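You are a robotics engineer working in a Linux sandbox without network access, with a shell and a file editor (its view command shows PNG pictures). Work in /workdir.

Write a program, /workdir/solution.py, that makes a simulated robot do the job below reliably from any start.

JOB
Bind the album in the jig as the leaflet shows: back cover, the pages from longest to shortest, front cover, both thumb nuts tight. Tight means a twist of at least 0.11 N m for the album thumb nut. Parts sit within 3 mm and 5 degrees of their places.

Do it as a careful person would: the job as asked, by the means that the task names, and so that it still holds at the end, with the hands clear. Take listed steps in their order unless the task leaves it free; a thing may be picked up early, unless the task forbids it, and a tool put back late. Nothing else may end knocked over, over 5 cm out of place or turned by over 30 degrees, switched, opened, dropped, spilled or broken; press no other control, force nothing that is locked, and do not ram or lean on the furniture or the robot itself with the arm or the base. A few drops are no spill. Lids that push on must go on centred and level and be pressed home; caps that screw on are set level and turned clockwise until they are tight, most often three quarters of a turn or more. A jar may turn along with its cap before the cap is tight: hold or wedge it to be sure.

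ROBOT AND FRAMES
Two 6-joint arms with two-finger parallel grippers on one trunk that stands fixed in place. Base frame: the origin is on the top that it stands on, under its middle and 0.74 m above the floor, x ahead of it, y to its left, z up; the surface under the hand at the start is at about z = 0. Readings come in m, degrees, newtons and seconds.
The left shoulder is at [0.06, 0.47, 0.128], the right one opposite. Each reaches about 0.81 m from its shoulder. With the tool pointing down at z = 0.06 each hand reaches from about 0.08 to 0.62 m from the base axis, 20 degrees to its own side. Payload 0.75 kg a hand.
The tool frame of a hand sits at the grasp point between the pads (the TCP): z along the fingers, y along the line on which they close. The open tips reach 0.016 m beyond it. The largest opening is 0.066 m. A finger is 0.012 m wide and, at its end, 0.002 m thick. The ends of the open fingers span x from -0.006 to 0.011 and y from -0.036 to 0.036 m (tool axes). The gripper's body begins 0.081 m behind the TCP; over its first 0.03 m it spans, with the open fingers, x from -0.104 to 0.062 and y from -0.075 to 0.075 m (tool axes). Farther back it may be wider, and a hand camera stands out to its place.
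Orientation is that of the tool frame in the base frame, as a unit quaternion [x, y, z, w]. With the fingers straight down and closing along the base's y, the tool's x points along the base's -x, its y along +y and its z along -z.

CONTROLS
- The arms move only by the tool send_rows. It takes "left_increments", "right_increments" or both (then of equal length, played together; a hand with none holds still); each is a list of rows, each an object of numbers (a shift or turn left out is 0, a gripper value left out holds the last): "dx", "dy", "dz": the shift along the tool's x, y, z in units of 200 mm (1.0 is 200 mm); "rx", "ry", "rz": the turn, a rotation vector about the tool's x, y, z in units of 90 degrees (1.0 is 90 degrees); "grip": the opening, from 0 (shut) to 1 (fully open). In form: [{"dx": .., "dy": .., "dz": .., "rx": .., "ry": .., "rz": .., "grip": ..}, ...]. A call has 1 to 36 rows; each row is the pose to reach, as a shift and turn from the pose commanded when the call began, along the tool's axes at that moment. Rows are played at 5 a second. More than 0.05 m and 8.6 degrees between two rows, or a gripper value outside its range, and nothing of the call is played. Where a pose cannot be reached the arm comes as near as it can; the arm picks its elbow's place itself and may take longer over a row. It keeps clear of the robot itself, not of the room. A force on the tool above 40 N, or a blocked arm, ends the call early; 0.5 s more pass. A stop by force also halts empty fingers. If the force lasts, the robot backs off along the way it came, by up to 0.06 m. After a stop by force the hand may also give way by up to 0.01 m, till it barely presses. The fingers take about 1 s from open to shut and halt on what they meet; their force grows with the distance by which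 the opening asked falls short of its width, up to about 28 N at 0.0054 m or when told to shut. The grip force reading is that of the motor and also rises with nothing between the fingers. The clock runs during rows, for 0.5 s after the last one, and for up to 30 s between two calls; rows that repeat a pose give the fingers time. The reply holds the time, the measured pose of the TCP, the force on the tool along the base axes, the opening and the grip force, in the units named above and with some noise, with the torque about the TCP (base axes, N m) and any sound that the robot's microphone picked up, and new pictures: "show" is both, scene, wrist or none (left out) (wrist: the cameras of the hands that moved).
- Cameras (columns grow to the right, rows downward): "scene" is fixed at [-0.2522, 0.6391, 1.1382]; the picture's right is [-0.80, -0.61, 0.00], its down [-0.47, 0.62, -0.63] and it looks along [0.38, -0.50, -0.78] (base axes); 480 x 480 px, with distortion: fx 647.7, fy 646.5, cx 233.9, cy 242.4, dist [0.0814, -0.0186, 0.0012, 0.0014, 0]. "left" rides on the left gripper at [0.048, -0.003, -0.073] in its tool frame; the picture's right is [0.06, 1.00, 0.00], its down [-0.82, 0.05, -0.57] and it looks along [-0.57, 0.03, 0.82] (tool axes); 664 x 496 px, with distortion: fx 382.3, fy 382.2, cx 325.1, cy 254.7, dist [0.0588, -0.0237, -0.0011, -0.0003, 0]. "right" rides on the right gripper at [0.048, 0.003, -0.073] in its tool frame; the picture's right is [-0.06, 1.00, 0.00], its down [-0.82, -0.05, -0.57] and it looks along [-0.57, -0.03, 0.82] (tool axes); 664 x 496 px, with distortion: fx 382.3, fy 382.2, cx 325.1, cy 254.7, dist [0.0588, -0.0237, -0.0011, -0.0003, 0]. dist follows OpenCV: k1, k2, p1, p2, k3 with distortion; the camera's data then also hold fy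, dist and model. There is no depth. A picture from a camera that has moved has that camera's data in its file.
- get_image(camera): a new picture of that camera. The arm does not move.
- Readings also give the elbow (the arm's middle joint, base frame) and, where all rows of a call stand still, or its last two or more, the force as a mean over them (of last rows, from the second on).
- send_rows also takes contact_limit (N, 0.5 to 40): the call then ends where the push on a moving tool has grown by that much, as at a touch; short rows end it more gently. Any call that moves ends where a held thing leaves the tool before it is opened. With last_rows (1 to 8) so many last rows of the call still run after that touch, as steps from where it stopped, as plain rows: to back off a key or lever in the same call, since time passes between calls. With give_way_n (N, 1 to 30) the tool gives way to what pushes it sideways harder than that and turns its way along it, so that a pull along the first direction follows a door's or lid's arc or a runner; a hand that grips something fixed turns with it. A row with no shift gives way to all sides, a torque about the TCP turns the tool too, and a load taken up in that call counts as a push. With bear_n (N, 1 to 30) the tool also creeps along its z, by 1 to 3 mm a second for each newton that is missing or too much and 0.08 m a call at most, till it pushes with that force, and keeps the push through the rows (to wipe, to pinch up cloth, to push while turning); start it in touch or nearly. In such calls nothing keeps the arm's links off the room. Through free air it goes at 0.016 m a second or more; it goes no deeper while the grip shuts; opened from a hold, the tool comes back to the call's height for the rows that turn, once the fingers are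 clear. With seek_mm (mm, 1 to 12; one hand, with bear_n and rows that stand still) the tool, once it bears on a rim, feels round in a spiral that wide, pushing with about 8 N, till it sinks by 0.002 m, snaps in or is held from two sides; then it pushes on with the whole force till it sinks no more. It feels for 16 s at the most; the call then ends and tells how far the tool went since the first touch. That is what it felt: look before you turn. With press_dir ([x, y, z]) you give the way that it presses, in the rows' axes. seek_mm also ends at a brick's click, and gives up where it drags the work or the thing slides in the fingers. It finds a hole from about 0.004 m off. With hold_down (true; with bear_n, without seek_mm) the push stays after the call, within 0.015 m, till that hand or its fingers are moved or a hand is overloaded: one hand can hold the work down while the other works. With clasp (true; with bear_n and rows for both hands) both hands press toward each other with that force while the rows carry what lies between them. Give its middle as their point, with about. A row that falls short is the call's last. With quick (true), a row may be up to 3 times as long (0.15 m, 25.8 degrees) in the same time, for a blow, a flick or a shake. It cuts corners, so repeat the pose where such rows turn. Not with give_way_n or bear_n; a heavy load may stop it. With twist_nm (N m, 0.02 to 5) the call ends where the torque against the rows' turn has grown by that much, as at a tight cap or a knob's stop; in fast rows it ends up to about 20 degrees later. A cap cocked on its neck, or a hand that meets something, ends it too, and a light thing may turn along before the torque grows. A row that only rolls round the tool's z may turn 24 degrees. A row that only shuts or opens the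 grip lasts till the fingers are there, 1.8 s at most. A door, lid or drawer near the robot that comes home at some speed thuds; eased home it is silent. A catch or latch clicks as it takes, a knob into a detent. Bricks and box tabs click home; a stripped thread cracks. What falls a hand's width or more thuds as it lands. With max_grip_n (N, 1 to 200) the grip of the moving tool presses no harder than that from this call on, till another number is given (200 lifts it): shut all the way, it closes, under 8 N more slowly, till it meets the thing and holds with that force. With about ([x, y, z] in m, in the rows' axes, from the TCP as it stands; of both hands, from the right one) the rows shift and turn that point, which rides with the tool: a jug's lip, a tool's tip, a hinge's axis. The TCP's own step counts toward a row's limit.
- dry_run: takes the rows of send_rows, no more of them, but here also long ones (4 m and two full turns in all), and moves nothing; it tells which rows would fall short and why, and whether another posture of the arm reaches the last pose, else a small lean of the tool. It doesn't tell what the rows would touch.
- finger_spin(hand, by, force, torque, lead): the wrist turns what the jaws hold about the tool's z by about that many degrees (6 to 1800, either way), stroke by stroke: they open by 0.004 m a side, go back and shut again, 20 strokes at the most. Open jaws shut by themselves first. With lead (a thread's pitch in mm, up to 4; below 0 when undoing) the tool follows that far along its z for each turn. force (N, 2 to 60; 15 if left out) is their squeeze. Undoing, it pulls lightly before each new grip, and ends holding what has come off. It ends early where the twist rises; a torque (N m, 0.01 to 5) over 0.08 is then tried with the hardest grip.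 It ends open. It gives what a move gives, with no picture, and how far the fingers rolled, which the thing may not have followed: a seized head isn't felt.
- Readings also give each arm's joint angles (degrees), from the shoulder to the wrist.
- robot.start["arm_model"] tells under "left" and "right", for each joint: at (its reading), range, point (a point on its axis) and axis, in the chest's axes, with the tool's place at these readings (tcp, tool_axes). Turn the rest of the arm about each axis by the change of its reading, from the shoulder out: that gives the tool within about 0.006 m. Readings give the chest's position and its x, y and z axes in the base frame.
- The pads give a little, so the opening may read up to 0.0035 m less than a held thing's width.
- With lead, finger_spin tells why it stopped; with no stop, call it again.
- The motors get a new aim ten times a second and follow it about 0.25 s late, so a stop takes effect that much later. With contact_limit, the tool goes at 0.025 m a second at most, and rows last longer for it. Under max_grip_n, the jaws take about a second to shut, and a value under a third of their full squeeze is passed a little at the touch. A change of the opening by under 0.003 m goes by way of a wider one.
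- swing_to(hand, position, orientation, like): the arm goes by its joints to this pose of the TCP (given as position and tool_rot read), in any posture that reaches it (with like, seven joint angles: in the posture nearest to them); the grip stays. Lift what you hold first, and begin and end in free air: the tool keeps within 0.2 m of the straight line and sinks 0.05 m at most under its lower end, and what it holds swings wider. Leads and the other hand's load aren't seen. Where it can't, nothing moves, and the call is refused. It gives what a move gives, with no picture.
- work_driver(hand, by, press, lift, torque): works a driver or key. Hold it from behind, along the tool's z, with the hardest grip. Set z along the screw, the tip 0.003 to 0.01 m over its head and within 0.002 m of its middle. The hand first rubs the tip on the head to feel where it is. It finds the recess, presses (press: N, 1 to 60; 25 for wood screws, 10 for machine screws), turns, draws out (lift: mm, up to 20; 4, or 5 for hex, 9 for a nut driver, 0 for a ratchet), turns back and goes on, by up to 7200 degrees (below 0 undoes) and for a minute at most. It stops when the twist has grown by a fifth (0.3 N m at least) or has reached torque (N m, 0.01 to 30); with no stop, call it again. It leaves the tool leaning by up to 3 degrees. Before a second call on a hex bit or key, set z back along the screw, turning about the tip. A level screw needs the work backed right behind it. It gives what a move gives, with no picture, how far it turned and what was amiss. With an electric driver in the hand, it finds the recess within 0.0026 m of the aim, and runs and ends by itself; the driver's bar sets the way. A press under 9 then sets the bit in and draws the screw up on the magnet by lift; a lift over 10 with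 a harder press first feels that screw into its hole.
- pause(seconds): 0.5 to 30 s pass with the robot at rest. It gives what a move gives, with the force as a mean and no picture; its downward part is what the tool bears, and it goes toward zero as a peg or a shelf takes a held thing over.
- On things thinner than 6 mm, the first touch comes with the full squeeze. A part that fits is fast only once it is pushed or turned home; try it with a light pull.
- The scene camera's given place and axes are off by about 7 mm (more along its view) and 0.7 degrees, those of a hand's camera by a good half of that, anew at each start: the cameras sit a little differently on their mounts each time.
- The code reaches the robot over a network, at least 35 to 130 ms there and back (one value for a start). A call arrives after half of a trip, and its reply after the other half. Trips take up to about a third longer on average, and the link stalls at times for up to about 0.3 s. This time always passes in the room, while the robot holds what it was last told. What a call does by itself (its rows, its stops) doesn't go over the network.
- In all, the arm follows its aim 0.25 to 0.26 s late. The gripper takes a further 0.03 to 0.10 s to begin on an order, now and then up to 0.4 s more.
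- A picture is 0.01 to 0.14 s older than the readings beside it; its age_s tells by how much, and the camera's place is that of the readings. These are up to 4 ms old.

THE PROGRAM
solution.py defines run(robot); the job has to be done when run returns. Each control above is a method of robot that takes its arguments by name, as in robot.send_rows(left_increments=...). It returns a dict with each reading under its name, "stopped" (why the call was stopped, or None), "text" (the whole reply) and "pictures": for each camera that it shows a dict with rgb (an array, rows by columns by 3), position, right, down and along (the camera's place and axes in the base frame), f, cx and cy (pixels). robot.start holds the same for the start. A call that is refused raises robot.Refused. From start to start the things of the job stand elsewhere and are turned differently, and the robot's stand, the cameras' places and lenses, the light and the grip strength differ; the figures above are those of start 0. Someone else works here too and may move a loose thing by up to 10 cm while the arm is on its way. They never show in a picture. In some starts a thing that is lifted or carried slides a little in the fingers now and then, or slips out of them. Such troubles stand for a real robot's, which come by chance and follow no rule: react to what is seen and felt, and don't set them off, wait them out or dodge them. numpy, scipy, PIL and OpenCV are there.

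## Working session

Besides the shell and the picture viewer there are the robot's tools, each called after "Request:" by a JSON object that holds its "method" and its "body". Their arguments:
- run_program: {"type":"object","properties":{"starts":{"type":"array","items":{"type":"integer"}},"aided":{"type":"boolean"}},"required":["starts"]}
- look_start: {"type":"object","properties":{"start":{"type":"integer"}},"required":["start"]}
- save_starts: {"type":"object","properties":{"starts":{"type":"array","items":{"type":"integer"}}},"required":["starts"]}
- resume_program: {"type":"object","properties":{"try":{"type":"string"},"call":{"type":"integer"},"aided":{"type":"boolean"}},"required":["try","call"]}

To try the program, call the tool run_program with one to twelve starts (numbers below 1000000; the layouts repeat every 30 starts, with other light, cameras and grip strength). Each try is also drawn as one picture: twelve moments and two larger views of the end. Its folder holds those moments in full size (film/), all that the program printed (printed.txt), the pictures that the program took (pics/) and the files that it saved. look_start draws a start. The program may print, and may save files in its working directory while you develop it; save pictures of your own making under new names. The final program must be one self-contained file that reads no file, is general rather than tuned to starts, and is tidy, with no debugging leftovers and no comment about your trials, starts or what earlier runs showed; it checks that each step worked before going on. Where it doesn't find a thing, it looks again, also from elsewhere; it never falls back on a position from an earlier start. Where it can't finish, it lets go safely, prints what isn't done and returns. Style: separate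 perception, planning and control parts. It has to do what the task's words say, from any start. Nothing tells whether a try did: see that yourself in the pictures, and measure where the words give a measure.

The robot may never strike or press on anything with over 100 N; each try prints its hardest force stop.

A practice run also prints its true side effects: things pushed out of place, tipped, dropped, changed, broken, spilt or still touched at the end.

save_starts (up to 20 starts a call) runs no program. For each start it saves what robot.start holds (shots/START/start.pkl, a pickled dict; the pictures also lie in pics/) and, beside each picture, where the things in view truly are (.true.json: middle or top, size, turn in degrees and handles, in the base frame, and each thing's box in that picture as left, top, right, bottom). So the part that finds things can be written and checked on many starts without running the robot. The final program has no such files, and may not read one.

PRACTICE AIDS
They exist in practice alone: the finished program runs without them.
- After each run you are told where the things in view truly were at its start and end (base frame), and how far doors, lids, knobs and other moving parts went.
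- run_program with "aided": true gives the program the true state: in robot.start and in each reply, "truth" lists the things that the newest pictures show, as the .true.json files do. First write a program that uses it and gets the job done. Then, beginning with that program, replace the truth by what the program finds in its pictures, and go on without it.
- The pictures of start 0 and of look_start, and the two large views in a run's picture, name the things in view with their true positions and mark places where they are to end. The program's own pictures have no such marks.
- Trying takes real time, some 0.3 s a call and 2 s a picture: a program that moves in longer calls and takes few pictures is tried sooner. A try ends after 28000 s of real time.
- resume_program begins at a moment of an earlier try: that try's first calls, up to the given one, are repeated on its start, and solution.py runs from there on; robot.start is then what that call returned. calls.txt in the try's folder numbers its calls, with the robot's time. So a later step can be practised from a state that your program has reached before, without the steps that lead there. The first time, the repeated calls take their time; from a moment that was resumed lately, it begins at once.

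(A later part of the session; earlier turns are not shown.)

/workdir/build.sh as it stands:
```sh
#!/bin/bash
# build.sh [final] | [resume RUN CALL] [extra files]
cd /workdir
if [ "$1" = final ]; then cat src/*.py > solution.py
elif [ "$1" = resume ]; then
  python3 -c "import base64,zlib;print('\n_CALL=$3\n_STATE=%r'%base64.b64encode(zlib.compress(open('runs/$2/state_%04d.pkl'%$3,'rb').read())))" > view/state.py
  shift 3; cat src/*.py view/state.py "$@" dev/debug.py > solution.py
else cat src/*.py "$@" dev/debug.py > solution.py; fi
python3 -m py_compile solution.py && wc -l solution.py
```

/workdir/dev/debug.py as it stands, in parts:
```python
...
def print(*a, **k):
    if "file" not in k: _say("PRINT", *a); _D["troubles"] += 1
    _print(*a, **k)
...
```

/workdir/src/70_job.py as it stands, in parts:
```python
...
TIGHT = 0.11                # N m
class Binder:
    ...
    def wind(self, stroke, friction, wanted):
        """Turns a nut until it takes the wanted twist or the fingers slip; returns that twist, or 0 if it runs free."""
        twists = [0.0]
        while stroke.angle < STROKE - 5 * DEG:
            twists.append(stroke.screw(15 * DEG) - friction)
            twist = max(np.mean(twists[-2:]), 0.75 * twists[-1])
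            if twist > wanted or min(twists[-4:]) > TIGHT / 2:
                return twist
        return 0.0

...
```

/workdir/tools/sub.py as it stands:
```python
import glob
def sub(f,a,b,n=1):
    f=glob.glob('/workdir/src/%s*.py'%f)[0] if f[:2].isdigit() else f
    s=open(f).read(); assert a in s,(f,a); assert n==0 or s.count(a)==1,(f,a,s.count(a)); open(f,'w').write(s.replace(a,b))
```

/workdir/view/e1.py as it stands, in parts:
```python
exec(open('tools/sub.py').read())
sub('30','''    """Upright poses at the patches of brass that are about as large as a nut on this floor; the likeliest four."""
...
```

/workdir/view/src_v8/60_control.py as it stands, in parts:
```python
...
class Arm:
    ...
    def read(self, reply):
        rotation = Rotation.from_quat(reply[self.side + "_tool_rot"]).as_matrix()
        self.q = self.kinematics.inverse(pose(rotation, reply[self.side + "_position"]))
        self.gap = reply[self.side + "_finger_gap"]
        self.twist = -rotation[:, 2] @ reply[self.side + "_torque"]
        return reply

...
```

```bash
cd /workdir && grep -n -B14 "left the tool\|PRINT" runs/044_start110/log.txt | cut -c1-200 | tail -40; cat dev/debug.py
```

```text
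781-[728.6 c538 p91]   opening l 35 -> 0.0351 0.2
782-[732.1 c539 p91]   follow 15 q6 153.4 twist -0.112 None [259.99  23.45  71.91 -91.48   0.25] F [-1.3, 3.6, -0.8] gap 0.0351
783-[733.2 c541 p92]   posts [ 1.27 -0.28  0.51 -0.1 ]
784-[733.2 c541 p92]     fit front cover 0.98 112/114 d [-0.03  0.04 -0.06 -0.22  0.1  -0.25] sd [0.15 0.04 0.13 0.29 0.13 0.08]
785-[733.2 c541 p92]     fit first thumb nut 0.93 102/45 d [-0.22  0.05 -0.59 -0.11  0.17  0.22] sd [0.26 0.17 0.31 0.49 0.47 2.98]
786-[733.2 c541 p92]     fit second thumb nut 0.00 0/12 d [-0.27  0.75  0.21  0.04 -0.35  0.73] sd [0.72 2.7  1.36 0.98 0.95 2.95]
787-[733.2 c541 p92]     fit post 1.00 16/16 d [ 0.26 -0.08 -0.01 -0.    0.   -0.  ] sd [0.17 0.07 0.1  0.1  0.1  0.1 ]
788-[733.2 c541 p92]   noticed [('front cover', array([239.55,  54.99,  44.63, -89.95,   0.02])), ('first thumb nut', array([258.36,  23.4 ,  47.67,  78.41,   0.  ]))] misfits [1.6  0.67]
789-[733.2 c541 p92]   on post [258.36  23.4   47.67  78.41   0.  ] height -0.0 in hand [-0.26  1.5  24.24] off post [-0.13 -1.1  -9.45]
790-[734.5 c542 p92]   opening l 0 -> 0.021 31.1
791-[735.3 c543 p92]   follow 1 q6 139.5 twist 0.166 None [ 258.09   21.49   71.78 -105.39    0.8 ] F [-0.4, -1.8, 4.8] gap 0.0205
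792-[736.0 c544 p92]   follow 1 q6 125.3 twist 0.268 None [ 256.61   19.91   71.36 -119.78    0.99] F [-0.4, -1.4, 3.4] gap 0.02
793-[736.8 c545 p92]   follow 1 q6 109.8 twist 0.129 None [ 254.56   19.92   71.36 -135.48    0.96] F [-1.0, -0.8, 3.2] gap 0.0193
794-[737.5 c546 p92]   follow 1 q6 94.4 twist 0.105 None [ 253.69   18.71   71.36 -150.97    1.05] F [-0.6, -5.1, 2.7] gap 0.0001
795:[738.2 c547 p92] send_rows {'quick': True} STOPPED stopped in row 1 (left hand): the held thing left the tool; the commanded pose is now the measured one
796:[738.2 c547 p92]    TEXT ['stopped in row 1 (left hand): the held thing left the tool; the commanded pose is now the measured one']
797:[738.2 c547 p92] PRINT the left arm stopped: stopped in row 1 (left hand): the held thing left the tool; the commanded pose is now the measured one


# ---- development logger (not part of the final program) ----
import pickle as _pk, time as _time, traceback as _tb
np.set_printoptions(linewidth=200, suppress=True, precision=2)
_log = open("log.txt", "w", buffering=1); _LIMITS = globals().get("_LIMITS", (2000, 9)); _D = {"troubles": 0, "pics": 0, "t": 0, "calls": 0, "moves": [], "shots": []}
_U = spread(1, 1, 1, 1)
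def _say(*a): print("[%5.1f c%d p%d]" % (_D["t"], _D["calls"], _D["pics"]), *a, file=_log)
def _p(t): return np.r_[t[:3, 3] / MM, heading_of(t) / DEG, lean_of(t) / DEG]
_print = print
def print(*a, **k):
    if "file" not in k: _say("PRINT", *a); _D["troubles"] += 1
    _print(*a, **k)
def _wrap(cls, name, after=None, before=None):
    if not hasattr(cls, name): return
    old = getattr(cls, name)
    def new(self, *a, **k):
        b = before(self, *a, **k) if before else None
        r = old(self, *a, **k)
        if after: after(self, r, b, *a, **k)
        return r
    setattr(cls, name, new)
class _Robot:
    def __init__(s, r): s._r = r; s.start = r.start; s.Refused = r.Refused
    def __getattr__(s, n):
        f = getattr(s._r, n)
        def g(**k):
            if _D["t"] - s.start["t"] > _LIMITS[0] or _D["troubles"] > _LIMITS[1]: raise RuntimeError("practice budget used up")
            r = f(**k); _D["calls"] += 1; _D["t"] = r.get("t", _D["t"]); _D["last"] = r if "left_position" in r else _D["last"]
            if r["pictures"]: _D["pics"] += 1
            if r["stopped"] or n not in ("send_rows", "get_image", "pause"): _say(n, {a: b for a, b in k.items() if "incr" not in a}, "STOPPED" if r["stopped"] else "", r["stopped"])
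            ex = [l for l in r["text"].split("\n") if not l.startswith(("t:", "left_", "right_", "chest", "truth")) and "joints allow" not in l and l.strip()]
            if ex and n != "get_image": _say("   TEXT", ex)
            if r.get("truth"): _D["truth"] = r["truth"]
            return r
        return g
def _mv(s, r, b, tool, *a, **k):
    goal = s.model.readings_for(tool); _D["moves"].append((s.side, _D["t"], b[0], b[1], goal, s.aim.copy(), s.q.copy()))
    e = s.tool() ; _say("  move", s.side[0], "to", _p(tool), "err", np.r_[(e - tool)[:3, 3] / MM, unstep(inv(tool) @ e)[3:] / DEG], "F", _D["last"][s.side + "_ft_force"])
_wrap(Arm, "move", _mv, lambda s, *a, **k: (s.aim.copy(), s.q.copy()))
_wrap(Arm, "set_opening", lambda s, r, b, g: _say("  opening", s.side[0], round(g / MM), "->", s.gap, _D["last"][s.side + "_grip_force"]))
_wrap(Arm, "lower", lambda s, r, b, *a, **k: _say("  lowered, left", round(r / MM, 1)))
_wrap(Arm, "follow", lambda s, r, b, path, **k: k and _say("  follow %d q6 %.1f twist %.3f" % (len(path), s.q[5] / DEG, s.twist), r, _p(s.tool()), "F", _D["last"][s.side + "_ft_force"], "gap", s.gap))
_wrap(Binder, "see", lambda s, r, b, th, shots, **k: th is s.scene.album and _say("  album", _p((lambda x: x.model.camera(x.q) @ x.at)([x for x in s.scene.sightings if x.landmark is th.landmark][-1]))))
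_wrap(Arm, "settle", lambda s, r, b, tool: _say("  settle", (s.tool() - tool)[:3, 3] / MM, "F", _D["last"][s.side + "_ft_force"]))
_wrap(Binder, "see_on_post", lambda s, r, b, arm, nut: _say("  on post", _p(nut.pose), "height %.1f" % (r / MM), "in hand", (inv(arm.tool()) @ nut.pose)[:3, 3] / MM, "off post", (nut.pose[:3, 3] - s.scene.post_tips()[s.scene.on_post[nut]]) / MM))
_fits = []
_wrap(Fit, "__init__", lambda s, r, b, view, thing, expected, doubt, others=(), *a, **k: _fits.append((s, view, thing, list(others), expected)))
_PAL = np.array([(110,110,110),(255,240,200),(110,60,30),(220,170,100),(140,50,180),(40,80,220),(30,160,60),(255,220,0),(255,120,0),(220,20,20),(0,0,0)], np.uint8)
def _draw(view):
    im = np.ascontiguousarray(view.rgb.astype(np.uint8))
    last = {}
    for e in _fits:
        if e[1] is view and (e[2].name not in last or e[0].count >= last[e[2].name][0].count): last[e[2].name] = e
    for f, v, th, oth, _ in last.values():
        P, px, n, m, sl = outline(v, th, f.at, oth)
        if not len(P): continue
        o, ok = find_edges(v, px, n, m, 3)
        for a, k, e in zip(px, ok, o / sl): cv2.circle(im, tuple((a * 16).round().astype(int)), 20, (0, 255, 255) if k and abs(e) < 1.5 else (255, 0, 255), -1, cv2.LINE_AA, 4)
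    cv2.imwrite("fit_%03d.jpg" % view.number, im[..., ::-1])
_wrap(Arm, "picture", lambda s, r, b: setattr(r, "number", _D["pics"]))
_wrap(Arm, "shot", lambda s, r, b, view, q, gap: _D["shots"].append((view.number, s.side, q, gap, s.white, s.model.mount)))
def _fl(n):
    for f, v, th, oth, ex in _fits[n:]:
        if f.in_view >= 12: _say("    fit", th.name, "%.2f %d/%d" % (f.share, f.count, f.in_view), "d", unstep(inv(ex) @ f.at) / _U, "sd", getattr(f, "doubt", _U * 0) / _U)
def _not(s, r, b, shot, *a):
    _fl(b[0]); _draw(shot.view); _say("  noticed", [(t.name, _p(t.pose)) for t in r if t is s.album or t.landmark not in b[2]], "misfits", np.array([x.misfit for x in s.sightings[b[1]:]])); del _fits[:-12]
_wrap(Scene, "notice", _not, lambda s, shot, *a: (len(_fits), len(s.sightings), [t.landmark for t in s.things]))
_wrap(Scene, "check_held", lambda s, r, b, shot: (_fl(b), _draw(shot.view), _say("  held", r, unstep(inv(hand_pose(0, 0, 0, 0)) @ inv(s.held_at)) / _U)), lambda s, shot: len(_fits))
_wrap(Scene, "check_at", lambda s, r, b, shot, *a: (_fl(b), _draw(shot.view), _say("  check_at", r)), lambda s, *a: len(_fits))
_wrap(Scene, "measure_posts", lambda s, r, b, shot: _say("  posts", (s.album.posts - binding_points(s.album)).ravel() / MM))
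_wrap(Scene, "find", lambda s, r, b, shot, th: _say("  find", th.name, "pic", shot.view.number, r and _p(th.pose)))
def _fs(s, r, b, shots):
    for sh in shots: _draw(sh.view)
    _say("first sight", len(s.sightings), np.array([x.misfit for x in s.sightings]))
    for t in s.things: _say("   ", t.name, t.landmark and (_p(t.pose), sum(x.landmark is t.landmark for x in s.sightings)))
    _fits.clear()
_wrap(Scene, "first_sight", _fs)
def _cal(s):
    for h, m in s.models.items(): _say("cal", h, m.errors[:8] / DEG, m.errors[8:14] / MM, m.errors[14:] / DEG, "mount", m.mount[:3, 3] / MM, "white", s.arms[h].white)
_wrap(Binder, "survey", lambda s, r, b: _cal(s))
_wrap(Binder, "pick", None, lambda s, arm, th, grip, *a, **k: _say("PICK", th.name, arm.side, _p(th.pose), "grip", unstep(inv(hand_pose(0, 0, 0, 0)) @ grip.tool) / _U, "cost %.1f lean %.0f" % (grip.cost, grip.lean / DEG)))
_wrap(Binder, "__init__", lambda s, *a: _D.__setitem__("binder", s))
import sys as _sys, types as _types
_m = _sys.modules["sol"] = _types.ModuleType("sol")
for _k, _v in list(globals().items()):
    if isinstance(_v, type) and _v.__module__ == Binder.__module__ and _v is not Binder: setattr(_m, _k, _v); _v.__module__ = "sol"
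_m.Binder = Binder; Binder.__module__ = "sol"
def _dump(s):
    r = s.arms["left"].robot
    for a in s.arms.values(): a.robot = None
    _pk.dump(s, open("state_%04d.pkl" % _D["calls"], "wb"))
    for a in s.arms.values(): a.robot = r
for _n in ("stack", "set_on", "tighten"): _wrap(Binder, _n, None, lambda s, part: (_dump(s), _say("STEP", part.name)))
_run = run
if "_STATE" in globals():
    def _run(robot):
        import base64, zlib
        b = _D["binder"] = _pk.loads(zlib.decompress(base64.b64decode(_STATE))); _D["calls"] = _CALL; _D["last"] = robot.start
        for a in b.arms.values(): a.robot = robot
        if "_patch" in globals(): _patch(b)
        Binder.survey = lambda s: None
        b.bind()
def run(robot):
    t0 = _time.process_time()
    try: _run(_Robot(robot))
    except BaseException:
        _say(_tb.format_exc()); _print(_tb.format_exc()[-600:])
    b = _D.pop("binder"); _cal(b); _say("cpu", _time.process_time() - t0); _D.pop("last", None)
    _pk.dump(_D, open("dbg.pkl", "wb"))
```

```bash
cd /workdir && cat > tools/gaps.py <<'E'
import sys,re,glob,numpy as np
allv=[]
for R in sorted(sum([glob.glob('/workdir/runs/%s_*'%a) for a in sys.argv[1:]],[])):
    L=open(R+'/log.txt').read()
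    for p in re.split(r'opening \w 0 -> ',L)[1:]:
        g0=float(p.split()[0])
        p=p.split('opening')[0]
        f=re.findall(r'follow (\d+) q6 (\S+) twist (\S+) None \[(.*?)\] F .* gap (\S+)',p)
        f=[x for x in f if x[0]=='1']
        if len(f)<2: continue
        g=np.array([float(x[4]) for x in f]); t=[float(x[2]) for x in f]
        drop=(g0-g)*1000
        allv.append(drop.max())
        if drop.max()>0.8: print(R[-12:],g0,np.round(drop,1),np.round(t,2))
print(np.histogram(allv,[-2,0,.2,.4,.6,.8,1,1.5,2,50]))
E
python3 tools/gaps.py 041 043 044
```

```text
041_start100 0.0211 [0.6 0.5 1.3 1.3] [0.04 0.3  0.32 0.17]
041_start100 0.0211 [0.7 0.7 1.5 1.6 1.6] [0.2  0.26 0.18 0.4  0.21]
041_start101 0.0208 [0.1 0.1 1.2 1.6 1.6] [0.2  0.18 0.22 0.46 0.34]
041_start101 0.0206 [0.  0.  1.1 2.1 2.1] [0.18 0.26 0.22 0.42 0.29]
041_start102 0.0202 [-0.1  0.4  0.9  0.9] [0.3  0.24 0.38 0.34]
041_start103 0.0208 [0.2 0.6 0.3 0.7 1.1 1.1] [0.13 0.21 0.26 0.29 0.16 0.22]
041_start103 0.021 [0.  0.5 0.6 0.8 1. ] [0.18 0.21 0.3  0.2  0.2 ]
041_start103 0.0206 [0.  1.3 1.1] [0.3  0.21 0.08]
041_start104 0.0211 [0.5 0.8 0.7 0.7] [0.12 0.28 0.34 0.24]
041_start105 0.0209 [0.8 1.2 1.3 1.3] [0.21 0.25 0.4  0.27]
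041_start106 0.0206 [0.2 0.7 1.  1. ] [0.24 0.2  0.4  0.33]
041_start107 0.0212 [0.  0.8 0.8 1.4 1.6] [0.24 0.27 0.27 0.25 0.21]
041_start108 0.0207 [0.2 0.5 1.  1. ] [0.17 0.35 0.46 0.34]
/041_start98 0.0211 [0.8 1.5 1.5] [0.26 0.38 0.26]
/043_start26 0.021 [0.7 0.7 1.  1. ] [0.04 0.26 0.37 0.31]
s/043_start5 0.0208 [0.4 0.4 1.2 1.2] [0.23 0.33 0.29 0.22]
s/043_start5 0.021 [0.6 0.7 1.  1. ] [0.16 0.31 0.35 0.24]
/043_start97 0.021 [0.3 1.2 1.6 2.3 2.3] [0.23 0.32 0.23 0.48 0.31]
/043_start97 0.0209 [0.1 0.5 1.3 2.4 2.3] [0.23 0.22 0.22 0.43 0.31]
044_start109 0.0208 [0.  0.3 0.4 1.  1. ] [0.17 0.08 0.26 0.38 0.24]
044_start110 0.021 [ 0.5  1.   1.7 20.9] [0.17 0.27 0.13 0.1 ]
044_start110 0.021 [0.  0.  0.  0.2 0.2 0.2 0.2 0.2 0.2 0.2 0.2 0.2 0.2 0.2 0.2 0.3 0.3 0.3
 0.3 0.3 0.7 0.8] [0.1  0.1  0.11 0.12 0.1  0.1  0.14 0.14 0.12 0.12 0.12 0.07 0.15 0.12
 0.08 0.11 0.05 0.04 0.09 0.1  0.17 0.1 ]
044_start110 0.0211 [-0.1  0.7  1.3  1.3] [0.22 0.3  0.34 0.31]
044_start111 0.0209 [0.8 0.8 0.9 0.9] [0.18 0.27 0.43 0.2 ]
044_start112 0.0209 [0.5 1.  1. ] [0.26 0.34 0.28]
044_start112 0.0211 [0.9 0.9 1.1 1.1] [0.2  0.24 0.4  0.19]
044_start113 0.0208 [0.  0.  0.5 0.4 1.5 2.1 2.1] [0.16 0.07 0.26 0.25 0.2  0.48 0.42]
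044_start114 0.021 [0.3 0.3 0.3 1.  1. ] [0.2  0.27 0.3  0.18 0.19]
044_start114 0.0208 [0.4 1.2 1.7 1.7] [0.19 0.15 0.37 0.27]
044_start116 0.0213 [0.  1.2 1.  1.4 1.4] [0.16 0.26 0.26 0.46 0.32]
044_start118 0.0207 [0.4 0.2 1.3 8.6] [0.07 0.28 0.15 0.32]
044_start118 0.0211 [0.9 0.9 1.  1. ] [0.29 0.26 0.52 0.35]
044_start119 0.0209 [0.6 0.6 1.1 1.1] [0.22 0.3  0.41 0.26]
044_start133 0.0208 [0.  0.4 1.  0.9 0.9] [0.2  0.18 0.27 0.38 0.23]
(array([11, 87, 17, 20,  8,  7, 16,  5,  6]), array([-2. ,  0. ,  0.2,  0.4,  0.6,  0.8,  1. ,  1.5,  2. , 50. ]))
```

```bash
cd /workdir && python3 - <<'E'
exec(open('tools/sub.py').read())
sub('70','''            if twist > wanted or min(twists[-4:]) > TIGHT / 2:
                return twist
''','''            slipping = min(twists[-4:]) > TIGHT / 2 or twists[-2] > max(1.5 * TIGHT, twists[-1] + TIGHT)
            if twist > wanted or slipping:
                return twist
''')
E
cp -r src view/src_v9; ./build.sh; awk 'length>120' src/*.py; python3 -m pyflakes src/*.py 2>/dev/null | grep -v undefined | head; cat src/*.py > /tmp/f.py; python3 -m pyflakes /tmp/f.py; python3 - <<'E'
import re,ast
s=open('/tmp/f.py').read()
t=ast.parse(s)
names=set()
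for n in ast.walk(t):
    if isinstance(n,(ast.FunctionDef,ast.ClassDef)): names.add(n.name)
    if isinstance(n,ast.Name) and isinstance(n.ctx,ast.Store) and n.id.isupper(): names.add(n.id)
    if isinstance(n,ast.Attribute) and isinstance(n.ctx,ast.Store): names.add(n.attr)
for n in sorted(names):
    if len(re.findall(r'\b'+n+r'\b',s))<2: print('unused',n)
E
```

```text
2001 solution.py
python3.13: No module named pyflakes
```

```bash
cd /workdir && cat src/10_geometry.py src/30_perception.py
```

```text
from itertools import product

import cv2
import numpy as np
from scipy.optimize import least_squares, linprog
from scipy.spatial import ConvexHull
from scipy.spatial.transform import Rotation

MM = 0.001
DEG = np.pi / 180
UP = np.array([0, 0, 1.0])


# ======================================================================================
# Geometry: poses are 4 x 4 matrices (or stacks of them), in metres and radians
# ======================================================================================

inv = np.linalg.inv


def pose(rot=np.eye(3), pos=(0, 0, 0)):
    t = np.zeros(np.broadcast_shapes(np.shape(rot)[:-2], np.shape(pos)[:-1]) + (4, 4))
    t[..., :3, :3], t[..., :3, 3], t[..., 3, 3] = rot, pos, 1
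    return t


def shift(x=0.0, y=0.0, z=0.0):
    return pose(pos=(x, y, z))


def turn(axis, angle):
    i, j = {"x": (1, 2), "y": (2, 0), "z": (0, 1)}[axis]
    t = np.zeros(np.shape(angle) + (4, 4)) + np.eye(4)
    t[..., i, i] = t[..., j, j] = np.cos(angle)
    t[..., j, i], t[..., i, j] = np.sin(angle), -np.sin(angle)
    return t


def level(x, y, z, heading):
    return shift(x, y, z) @ turn("z", heading)


def step(v):
    """The pose that is shifted by v[:3] and turned by the rotation vector v[3:]."""
    v = np.array(v, float)
    return pose(Rotation.from_rotvec(v[..., 3:]).as_matrix(), v[..., :3])


def unstep(t):
    return np.concatenate([t[..., :3, 3], Rotation.from_matrix(t[..., :3, :3].copy()).as_rotvec()], -1)


def apply(t, points):
    return np.asarray(points, float) @ t[:3, :3].T + t[:3, 3]


def unit(v):
    return v / (np.linalg.norm(v, axis=-1, keepdims=True) + 1e-12)


def heading_of(t):
    return np.arctan2(t[1, 0], t[0, 0])


def flat(t, z=0.0):
    """The level pose at this height, right under or over a pose."""
    return level(*t[:2, 3], z, heading_of(t))


def raised(t, height, up=UP):
    return shift(*height * up) @ t


def lean_of(t):
    return np.arccos(np.clip(abs(t[2, 2]), 0, 1))


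def is_upright(t):
    return t[2, 2] > np.cos(45 * DEG)


def distance(a, b):
    return np.linalg.norm(a[:3, 3] - b[:3, 3])


def spread(xy, z, tilt, yaw):
    """Standard deviations of a pose, given in millimetres and degrees."""
    return np.array([xy * MM, xy * MM, z * MM, tilt * DEG, tilt * DEG, yaw * DEG])


def hand_pose(x, y, z, heading, pitch=0.0):
    """Fingers down, the camera facing along the heading; a pitch swings the fingers that way."""
    return level(x, y, z, heading) @ turn("y", np.pi - pitch)


class Kinematics:
    """Closed-form model of one arm, with the link lengths and joint senses of its arm_model."""

    JOINTS = [0, 1, 3, 4, 5, 6]

    def __init__(self, model, chest):
        at = np.array(model["at"])[self.JOINTS] * DEG
        points = np.array(model["point"])[self.JOINTS] + chest
        axes = np.array(model["axis"])[self.JOINTS]
        tcp = np.array(model["tcp"]) + chest
        for k in range(6):
            back = shift(*points[k]) @ step(np.r_[0, 0, 0, -at[k] * unit(axes[k])]) @ shift(*-points[k])
            points[k + 1:], tcp = apply(back, points[k + 1:]), apply(back, tcp)
            axes[k + 1:] = axes[k + 1:] @ back[:3, :3].T
        self.sense = np.sign(axes[range(6), [2, 1, 1, 2, 1, 2]])
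        self.limits = np.array(model["range"])[self.JOINTS].T * DEG
        self.shoulder = points[1]
        self.upper = np.hypot(*(points[2] - points[1])[[0, 2]])
        self.crook = np.arctan2(*(points[2] - points[1])[[0, 2]])
        self.fore = np.linalg.norm(points[4] - points[2])
        self.hand = np.linalg.norm(tcp - points[4])

    def forward(self, q):
        a = (q * self.sense).T
        return (shift(*self.shoulder) @ turn("z", a[0]) @ turn("y", a[1] + self.crook) @ shift(z=self.upper)
                @ turn("y", a[2] - self.crook) @ shift(z=self.fore)
                @ turn("z", a[3]) @ turn("y", a[4]) @ turn("z", a[5]) @ shift(z=self.hand))

    def inverse(self, t):
        """The elbow-up joint angles of a pose; beyond the arm's length, those of the stretched arm."""
        x, y, z = np.moveaxis(t[..., :3, 3] - self.hand * t[..., :3, 2] - self.shoulder, -1, 0)
        stretch = (x ** 2 + y ** 2 + z ** 2 - self.upper ** 2 - self.fore ** 2) / (2 * self.upper * self.fore)
        swing, bend = np.arctan2(y, x), np.arccos(np.clip(stretch, -1, 1))
        lift = (np.arctan2(np.hypot(x, y), z) - self.crook
                - np.arctan2(self.fore * np.sin(bend), self.upper + self.fore * np.cos(bend)))
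        r = np.moveaxis(turn("y", -lift - bend - self.crook) @ turn("z", -swing) @ t, (-2, -1), (0, 1))
        wrist = [np.arctan2(r[1, 2], r[0, 2]), np.arccos(np.clip(r[2, 2], -1, 1)), np.arctan2(r[2, 1], -r[2, 0])]
        return np.stack([swing, lift, bend + self.crook] + wrist, -1) * self.sense


# ======================================================================================
# Perception: materials by colour, things by their shape, poses by their outlines
# ======================================================================================

# The two ends of each material's range of tints (warmth, purpleness), after white balance.
TINTS = {"grey": ((-0.05, 0.0), (0.03, 0.0)), "cream": ((0.13, -0.04), (0.19, -0.04)),
         "brown": ((0.40, 0.025), (0.55, 0.025)), "wood": ((0.38, -0.05), (0.55, -0.075)),
         "purple": ((-0.08, 0.30), (-0.12, 0.44)), "blue": ((-0.45, 0.04), (-0.68, 0.0)),
         "green": ((-0.08, -0.35), (-0.18, -0.48)), "gold": ((0.60, -0.17), (1.25, -0.54)),
         "orange": ((0.92, -0.06), (1.30, -0.22)), "red": ((0.68, 0.36), (0.97, 0.56))}
UNSEEN = -1
NUMBERS = {None: UNSEEN, **{name: k for k, name in enumerate(TINTS)}}

# A finger's outline in the tool frame, y counted from its pad: back edge, tip, front edge.
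FINGER = np.array([(14.45, 13.6, -10.35), (8.4, 0.8, 19.4), (8.1, 0, 17.05), (-0.9, -0.1, 16.8),
                   (-17.9, 4.6, -30.35)]) * MM


def tint_of(rgb):
    r, g, b = np.moveaxis(np.log(rgb + 4.0), -1, 0)
    return np.stack([(r - b) / np.sqrt(2), (r + b - 2 * g) / np.sqrt(6)], -1)


def tint_table():
    """The nearest material for every tint, in steps of 0.01 from -2."""
    grid = np.stack(np.meshgrid(*[np.arange(400) * 0.01 - 2] * 2, indexing="ij"), -1) * (1, 2)
    gaps = []
    for a, b in np.array(list(TINTS.values())) * (1, 2):
        along = np.clip((grid - a) @ (b - a) / ((b - a) @ (b - a)), 0, 1)
        gaps.append(np.linalg.norm(grid - a - along[..., None] * (b - a), axis=-1))
    return np.argmin(gaps, 0).astype(np.int16)


TINT_TABLE = tint_table()


def finger_outline(gap, side):
    return (FINGER + (0, gap / 2, 0)) * (1, side, 1)


class View:
    """One picture of a hand's camera, without its distortion."""

    def __init__(self, picture):
        self.lens = np.array([[picture["f"], 0, picture["cx"]], [0, picture["fy"], picture["cy"]], [0, 0, 1]])
        self.rgb = cv2.undistort(picture["rgb"], self.lens, np.array(picture["dist"])).astype(np.float32)
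        frame = np.pad(np.full(np.array(self.rgb.shape[:2]) - 8, 255, np.uint8), 4)
        self.border = cv2.undistort(frame, self.lens, np.array(picture["dist"])) < 255
        self.labels, self.dark, self.maybe_cream = None, None, None

    def white(self):
        """The tint and the brightness of the bare table."""
        tint, light = tint_of(self.rgb), self.rgb.mean(-1)
        plain = (np.linalg.norm(tint, axis=-1) < 0.25) & (light > 50)
        plain &= light > np.median(light[plain])
        return np.r_[np.median(tint[plain], 0), np.median(light[plain])]

    def sort_materials(self, white, tool, gap):
        """Gives each pixel its material, but for the fingers; tool is their pose in the camera's frame.

        In deep shade it is unsure whether a pixel is brown; in shade and in glare, whether it is cream."""
        smooth = cv2.GaussianBlur(self.rgb, (0, 0), 0.7)
        cell = np.clip((tint_of(smooth) - white[:2] + 2.005) * 100, 0, 399).astype(int)
        labels = TINT_TABLE[cell[..., 0], cell[..., 1]]
        grey, cream, wood = NUMBERS["grey"], NUMBERS["cream"], NUMBERS["wood"]
        light = smooth.mean(-1) / white[2]
        glare = smooth[..., :2].min(-1) > 235
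        unsure = np.isin(labels, (cream, wood)) & (light < 0.5) | glare
        self.dark = smooth.max(-1) < 0.16 * white[2]
        labels[(labels == wood) & glare] = NUMBERS["gold"]
        labels[(labels == cream) & (light < 0.35) | self.dark] = grey
        labels[(labels == grey) & (light > 1.4)] = cream
        self.maybe_cream = unsure & (labels != cream)
        hidden = self.border.astype(np.uint8)
        for side in (-1, 1):
            p = self.project(apply(tool, finger_outline(gap, side)))
            far = [p[3] + 900 * unit(p[4] - p[3]), p[1] + 900 * unit(p[0] - p[1])]
            edge = np.vstack([p[1:4], far]).round().astype(np.int32)
            cv2.fillPoly(hidden, [edge], 1)
            cv2.polylines(hidden, [edge], True, 1, 7)
        self.labels = np.where(hidden, UNSEEN, labels).astype(np.int16)

    def project(self, points):
        pixels = points @ self.lens.T
        return pixels[..., :2] / np.maximum(pixels[..., 2:], 1e-4)

    def rays(self, pixels):
        return np.concatenate([pixels, np.ones_like(pixels[..., :1])], -1) @ inv(self.lens).T

    def colours_at(self, pixels):
        return cv2.remap(self.rgb, pixels.astype(np.float32), None, cv2.INTER_LINEAR)

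    def labels_at(self, pixels, sought=None):
        """The materials of some pixels; UNSEEN where it can't be told whether they are of the sought one."""
        column, row = np.moveaxis(np.clip(pixels.round(), 0, np.array(self.labels.shape[::-1]) - 1).astype(int), -1, 0)
        unsure = (self.maybe_cream[row, column] & (sought == NUMBERS["cream"])
                  | self.dark[row, column] & (sought == NUMBERS["brown"]))
        return np.where(unsure, UNSEEN, self.labels[row, column])


def cast(placed, origins, directions):
    """Depth, material and number of the first thing that each ray meets; placed lists (thing, pose)."""
    depth = np.full(np.broadcast_shapes(np.shape(origins), np.shape(directions))[:-1], np.inf)
    material, owner = np.zeros(depth.shape, int), np.full(depth.shape, -1)
    for number, (thing, at) in enumerate(placed):
        start, way = apply(inv(at), origins), directions @ at[:3, :3]
        for solid in thing.solids + thing.under:
            along = solid.hit(start, way)
            first = along < depth
            depth[first], material[first], owner[first] = along[first], NUMBERS[solid.material], number
    return depth, material, owner


def silhouette(view, solid, at):
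    """Points along the edge of a solid as the camera sees it, and the way that the edge runs there."""
    p = apply(at, solid.points)
    near = 10 * MM
    front, behind = p[p[:, 2] > near], p[p[:, 2] <= near]
    if len(front) < 3:
        return np.zeros((0, 3)), np.zeros((0, 3))
    a, b = front[:, None], behind[None]
    p = np.vstack([front, (a + (b - a) * (near - a[..., 2:]) / (b[..., 2:] - a[..., 2:])).reshape(-1, 3)])
    hull = p[cv2.convexHull(view.project(p).astype(np.float32), returnPoints=False)[:, 0]]
    points, ways = [], []
    for a, b in zip(hull, np.roll(hull, -1, 0)):
        count = max(1, int(np.linalg.norm(b - a) / max(1.5 * MM, (a[2] + b[2]) / 150)))
        points += [a + (b - a) * (k + 0.5) / count for k in range(count)]
        ways += [unit(b - a)] * count
    return np.array(points), np.array(ways)


def edge_normals(view, points, ways):
    pixels = view.project(points)
    along = unit(view.project(points + 0.1 * MM * ways) - pixels)
    return pixels, np.c_[along[:, 1], -along[:, 0]]


def outline(view, thing, at, others):
    """Where the thing should stand out from another material: points, pixels, normals, material and slack.

    A narrow side face may be as light as the top or as dark as the shade below it. There the edge is
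    expected half way up the side, with more slack. A nut's knurled side has more slack too."""
    parts = [silhouette(view, solid, at) + (solid,) for solid in thing.solids if solid.material]
    points = np.vstack([p for p, _, _ in parts])
    material, top = np.vstack([np.tile((NUMBERS[solid.material], solid.points[:, 2].max()), (len(p), 1))
                               for p, _, solid in parts]).T
    pixels, normals = edge_normals(view, points, np.vstack([w for _, w, _ in parts]))
    sides = pixels + np.array([-0.3, -2.5, 0.3, 2.5])[:, None, None] * normals
    depth, seen, owner = cast([(thing, at)] + others, np.zeros(3), view.rays(sides))
    keep = ((owner[:2] == 0) & (seen[:2] == material) & (seen[2:] != material) & (seen[2:] != UNSEEN)).all(0)
    keep &= (abs(depth[0] - points[:, 2]) < 4 * MM) & (view.labels_at(sides) != UNSEEN).all(0)
    keep &= view.labels_at(sides[1], material) != UNSEEN
    points = apply(inv(at), points)
    side = ((pixels - view.project(apply(at, np.c_[points[:, :2], top]))) * normals).sum(1)
    side[(side < 0) | (side > 6) | thing.is_round] = 0
    points[:, 2] += np.where(side > 0, top - points[:, 2], 0) / 2
    pixels = view.project(apply(at, points))
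    slack = np.hypot(1, side + thing.is_round * 0.6 * MM * view.lens[0, 0] / at[2, 3])
    return points[keep], pixels[keep], normals[keep], material[keep], slack[keep]


def profiles(pixels, normals, reach):
    """Three lines of pixels across each edge, in half-pixel steps."""
    across = np.arange(-reach, reach + 0.1, 0.5)
    lines = pixels[:, None] + normals[:, None] * across[:, None]
    return across, [lines + k * normals[:, None, ::-1] * (1, -1) for k in (-1, 0, 1)]


def slopes_of(view, lines):
    colours = sum(view.colours_at(line) for line in lines) / len(lines)
    return np.gradient(colours, axis=1)


def peak_near(across, strength, middle, half_width):
    window = np.clip(middle[:, None] + np.arange(-half_width, half_width + 1), 0, len(across) - 1)
    weight = np.take_along_axis(np.maximum(strength, 0), window, 1) ** 3 + 1e-9
    return (weight * across[window]).sum(1) / weight.sum(1)


def find_edges(view, pixels, normals, material, reach):
    """How far out along each normal the material ends, and whether it clearly does."""
    across, lines = profiles(pixels, normals, reach + 3)
    labels = np.array([view.labels_at(line) for line in lines])
    own = (labels == material[:, None]).mean(0)
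    foreign = ((labels != material[:, None]) & (labels != UNSEEN)).mean(0)
    inside, outside = [np.cumsum(np.c_[np.zeros(len(pixels)), share], 1) for share in (own, foreign)]
    k = np.arange(6, len(across) - 6)
    clear = (inside[:, k - 1] - inside[:, k - 6] + outside[:, k + 7] - outside[:, k + 2]) / 5 - 1
    best = np.argmax(clear - 0.1 * abs(across[k]) / reach, 1)
    strength = np.linalg.norm(slopes_of(view, lines), axis=-1)
    window = k[best][:, None] + np.arange(-4, 5)
    steepest = k[best] - 4 + np.take_along_axis(strength, window, 1).argmax(1)
    return peak_near(across, strength, steepest, 3), clear.max(1) > 0.5


def find_rims(view, thing, at, others, reach):
    """The rims that face the camera: points, pixels found, normals and slack. Brass may be light or dark."""
    counts = [16 if hole[3] > 0 else 48 for hole in thing.holes]
    local = np.vstack([circle(*hole, count) for hole, count in zip(thing.holes, counts)])
    ways = np.vstack([np.roll(circle(0, 0, 0, 1, count), -count // 4, 0) for count in counts]) @ at[:3, :3].T
    points = apply(at, local)
    pixels, normals = edge_normals(view, points, ways)
    across, lines = profiles(pixels, normals, reach + 1.5)
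    darkening = -slopes_of(view, lines).sum(-1)
    if thing.is_round:
        darkening = abs(darkening)
    steepest = 3 + darkening[:, 3:-3].argmax(1)
    keep = (darkening.max(1) > 8) & (view.labels_at(lines[1]) != UNSEEN).all(1)
    keep &= cast(others, np.zeros(3), view.rays(pixels))[0] > points[:, 2] - 1 * MM
    keep &= unit(points) @ at[:3, 2] * np.where(local[:, 2] > 0, -1, 1) > 0.25
    found = pixels + normals * peak_near(across, darkening, steepest, 3)[:, None]
    return local[keep], found[keep], normals[keep], np.full(keep.sum(), 0.6 if thing.is_round else 1.3)


def pose_slopes(view, at, points, normals):
    """How each point moves along its normal when the thing takes a small step in its own frame."""
    seen = apply(at, points)
    pixels = view.project(seen)
    pull = (np.c_[normals, -(normals * pixels).sum(1)] @ view.lens / seen[:, 2:]) @ at[:3, :3]
    return pixels, np.c_[pull, np.cross(points, pull)]


class Fit:
    """A thing's pose in the camera's frame, drawn from an expected pose onto its outline in the picture."""

    EDGE_ERROR, INDEPENDENT_EDGES = 0.35, 20

    def __init__(self, view, thing, expected, doubt, others=(), reaches=(12, 6, 3, 2)):
        self.at, self.share, self.count, self.in_view = expected, 0.0, 0, 0
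        for reach in reaches:
            points, pixels, normals, material, slack = outline(view, thing, self.at, list(others))
            self.in_view = self.in_view or len(points)
            if len(points) < 12:
                self.share, self.count = 0.0, 0
                return
            offsets, clear = find_edges(view, pixels, normals, material, reach + 1)
            edges = [a[clear] for a in (points, pixels + normals * offsets[:, None], normals, slack)]
            if reach <= 3 and thing.holes:
                rims = find_rims(view, thing, self.at, list(others), reach)
                edges = [np.concatenate(pair) for pair in zip(edges, rims)]
            errors = self.draw(view, expected, doubt, *edges, max(0.6, reach / 4))
            judged = errors if thing.is_round else errors[:clear.sum()]
            self.count = int((abs(judged) < 1.5).sum())
            self.share = self.count / (len(judged) + (~clear).sum())

    def draw(self, view, expected, doubt, points, found, normals, slack, scale):
        weight = 1 / ((self.EDGE_ERROR * slack) ** 2 * max(1, len(points) / self.INDEPENDENT_EDGES))
        for loosen in (4, 3, 2, 1.5, 1, 1):
            pixels, slopes = pose_slopes(view, self.at, points, normals)
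            errors = ((found - pixels) * normals).sum(1)
            weighted = slopes.T * weight / (1 + (errors / (scale * loosen * slack)) ** 2) ** 2
            self.information, self.pull = weighted @ slopes, weighted @ errors
            self.linearised = self.at
            back = unstep(inv(self.at) @ expected) / doubt ** 2
            self.at = self.at @ step(np.linalg.solve(self.information + np.diag(doubt ** -2), self.pull + back))
        self.doubt = np.sqrt(np.diag(inv(self.information + np.diag(doubt ** -2))))
        return errors / slack


def bore_shown(view, at):
    """How plainly a nut's bore appears where this pose puts it, 0 to 1. Even a lit bore is poor in blue."""
    facing = unit(at[:3, 3]) @ at[:3, 2]
    rings = np.array([circle(0, 0, NUT_HEIGHT * (facing < 0), share * NUT_BORE, 16) for share in (0.5, 1.6)])
    bore, face = np.median(view.colours_at(view.project(apply(at, rings)))[..., 2], 1) + 4
    return np.interp(bore / face, (0.45, 0.85), (1, 0)) * (abs(facing) > 0.25)


def fit_nut(view, nut, upright, doubt, others):
    """Fits a nut that lies about where it would stand in this pose: upright, upside down or on its side.

    Returns the best fit, or None if that is not convincing."""
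    sides = shift(z=NUT_RADIUS) @ turn("z", np.arange(8) * 45 * DEG) @ turn("y", np.pi / 2) @ shift(z=-NUT_HEIGHT / 2)
    near, far = (6, 3, 2), (20, 12, 6, 3, 2)
    guesses = [(np.eye(4), doubt, reaches, 55) for reaches in (near, far)]
    if np.linalg.norm(upright[:3, 3]) < 300 * MM:
        guesses += [(shift(z=NUT_HEIGHT) @ turn("y", np.pi), *guess[1:]) for guess in guesses]
        guesses += [(at, np.r_[doubt[2::-1], np.array([20, 2, 1]) * DEG], far, 25) for at in sides]
    ranked = []
    for at, doubt, reaches, least in guesses:
        fit = Fit(view, nut, upright @ at, doubt, others, reaches)
        bore = bore_shown(view, fit.at)
        plain = fit.count > least and fit.share > 0.72 - 0.08 * bore
        ranked.append((fit.share + fit.count / 200 + bore / 2 + 0.05 * is_upright(at), fit if plain else None))
    return max(ranked, key=lambda pair: pair[0])[1]


def fit_fingers(shots, mount):
    """The camera's place on the hand, from the fingers' dark outlines in (view, gap) pairs."""
    stretches = ((1, 0, 0.05, 0.7), (3, 2, 0.15, 0.85), (4, 3, 0.3, 0.97))
    tool = inv(mount)
    for reach in (30, 20, 8, 4, 3):
        edges = []
        for view, gap in shots:
            for side in (-1, 1):
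                p = finger_outline(gap, side)
                points = np.array([p[a] + (p[b] - p[a]) * f for a, b, *span in stretches
                                   for f in np.linspace(*span, 14)])
                ways = np.repeat([unit(p[b] - p[a]) * side for a, b, *_ in stretches], 14, 0)
                pixels, normals = edge_normals(view, apply(tool, points), ways @ tool[:3, :3].T)
                across, lines = profiles(pixels, normals, reach + 2)
                light = sum(view.colours_at(line) for line in lines).max(-1) / len(lines)
                rise = np.where(light[:, :-4] < 85, light[:, 4:] - light[:, :-4], 0)
                found = pixels + normals * peak_near(across[2:-2], rise, rise.argmax(1), 2)[:, None]
                keep = (rise.max(1) > 25) & ((found > 15) & (found < np.array(view.rgb.shape[1::-1]) - 15)).all(1)
                edges.append((view, points[keep], found[keep], normals[keep]))

        def errors(offset):
            return np.concatenate([((view.project(apply(shift(*offset) @ inv(mount), points)) - found) * normals).sum(1)
                                   for view, points, found, normals in edges] + [offset / (4 * MM)])

        offset = least_squares(errors, (tool - inv(mount))[:3, 3], loss="cauchy", f_scale=max(0.5, reach / 6),
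                               x_scale=MM).x
        tool = shift(*offset) @ inv(mount)
    return inv(tool)


WORK_AREA, MAP_CELL = np.array([(-0.02, -0.66), (0.54, 0.66)]), 2.5 * MM


def map_points(height):
    x, y = np.meshgrid(*[np.arange(low, high, MAP_CELL) for low, high in WORK_AREA.T], indexing="ij")
    return np.stack([x, y, np.full(x.shape, height)], -1)


def surface_under(placed, points):
    """How high the placed things reach under some points; elsewhere a board may be there."""
    return np.maximum(BOARD_TOP, 1 - cast(placed, points * (1, 1, 0) + UP, -UP)[0])


def standing(placed, middle):
    """The pose of a nut that stands with its middle here, tilted as the placed things under its collar make it."""
    rim = circle(0, 0, 1, COLLAR_RADIUS, 24)
    *slope, _ = linprog(UP, -rim, -surface_under(placed, middle + rim), bounds=[(-0.5, 0.5)] * 2 + [(0, 1)]).x
    return shift(*middle) @ step(np.array([0, 0, 0, slope[1], -slope[0], 0])) @ shift(z=-NUT_MIDDLE)


def search_nuts(view, camera, placed):
    """Upright poses where a disc about as large as a nut just fits into the brass; the likeliest four."""
    brass = cv2.morphologyEx((view.labels == NUMBERS["gold"]).astype(np.uint8), cv2.MORPH_CLOSE, np.ones((5, 5)))
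    cv2.drawContours(brass, cv2.findContours(brass, cv2.RETR_EXTERNAL, cv2.CHAIN_APPROX_SIMPLE)[0], -1, 1, cv2.FILLED)
    room = cv2.distanceTransform(brass, cv2.DIST_L2, 5)
    peaks = (room == cv2.dilate(room, np.ones((21, 21)))) & (room > 4)
    middles = cv2.connectedComponentsWithStats(peaks.astype(np.uint8))[3][1:]
    found = []
    for (column, row), ray in zip(middles.round().astype(int), view.rays(middles) @ camera[:3, :3].T):
        heights = NUT_MIDDLE + np.arange(50, 5, -1) * MM
        depths = (heights - camera[2, 3]) / min(ray[2], -0.1)
        line = camera[:3, 3] + np.outer(depths, ray)
        k = np.argmax(heights - surface_under(placed, line) < NUT_MIDDLE + 0.5 * MM)
        size = room[row, column] * depths[k] / view.lens[0, 0] / NUT_RADIUS
        if 0.55 < size < 1.5 and (np.clip(line[k, :2], *WORK_AREA) == line[k, :2]).all():
            found.append((-abs(np.log(size)), standing(placed, line[k])))
    return sorted(found, key=lambda pair: -pair[0])[:4]


def search(view, camera, thing, floor):
    """The two level poses at which the thing's shape, seen from above, best matches the picture's materials."""
    bare = Thing(thing.name, thing.solids)
    radius = np.linalg.norm(bare.corners()[:, :2], axis=1).max() + 8 * MM
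    cells = int(radius / MAP_CELL)
    span = np.arange(-cells, cells + 1) * MAP_CELL
    above = np.stack(list(np.meshgrid(span, span, indexing="ij")) + [np.ones((len(span),) * 2)], -1)
    depth, shape, _ = cast([(bare, np.eye(4))], above, -UP)
    seen = apply(inv(camera), map_points(floor + 1 - np.median(depth[shape > 0])))
    materials = np.unique(shape[shape > 0])
    labels = np.where(seen[..., 2] > 20 * MM, view.labels_at(view.project(seen), materials[0]), UNSEEN)
    rows, columns = np.nonzero(cv2.blur(np.isin(labels, materials).astype(np.float32), (4, 4)) > 0.7)
    if len(rows) == 0:
        return []
    top, left = max(0, rows.min() - cells), max(0, columns.min() - cells)
    labels = labels[top:rows.max() + cells + 1, left:columns.max() + cells + 1]
    border = (cv2.dilate((shape > 0).astype(np.uint8), np.ones((5, 5))) > 0) & (shape == 0)
    layers = [(labels == m, 1.5 * (shape == m) - 1.5 * border) for m in materials]
    layers.append((labels != UNSEEN, -0.5 * (shape > 0)))
    headings, scores = np.arange(0, 180, 6), []
    for heading in headings:
        spin = cv2.getRotationMatrix2D((cells, cells), heading, 1)
        scores.append(sum(cv2.filter2D(image.astype(np.float32), -1,
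                                       cv2.warpAffine(kernel.astype(np.float32), spin, kernel.shape),
                                       borderType=cv2.BORDER_CONSTANT) for image, kernel in layers))
    scores, found = np.array(scores) / (shape > 0).sum(), []
    for _ in range(2):
        k, row, column = np.unravel_index(scores.argmax(), scores.shape)
        if scores[k, row, column] > 0.45:
            x, y = WORK_AREA[0] + MAP_CELL * np.array([top + row, left + column])
            found.append((scores[k, row, column], level(x, y, floor, headings[k] * DEG)))
        scores[:, max(0, row - 8):row + 9, max(0, column - 8):column + 9] = 0
    return found


def marks_shown(view, sheet, at):
    """How plainly a sheet's posts, its holes or the longer sheet under it appear where this pose puts them, 0 to 1."""
    def labels(*points):
        return view.labels_at(view.project(apply(at, np.vstack(points))))

    if not sheet.holes:
        posts = [np.linspace((x, y, THREAD_START), (x, y, POST_TOP - 2 * MM), 8) for x, y in sheet.posts]
        return np.mean(labels(*posts) == NUMBERS["gold"])
    if sheet.under:
        x = sheet.solids[0].points[:, 0].max() + 5 * MM
        return np.mean(labels(np.linspace((x, -20 * MM, 0), (x, 20 * MM, 0), 16)) == NUMBERS[sheet.under[0].material])
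    holes = np.vstack([circle(x, y, z / 2, radius / 3, 8) for x, y, z, radius in sheet.holes])
    inside, beside = view.colours_at(view.project(apply(at, [holes, holes + (12 * MM, 0, 0)]))).mean(-1)
    other = (labels(holes) != NUMBERS[sheet.solids[0].material]) | (inside < 0.6 * beside)
    return np.mean(other & (labels(holes) != UNSEEN))
```

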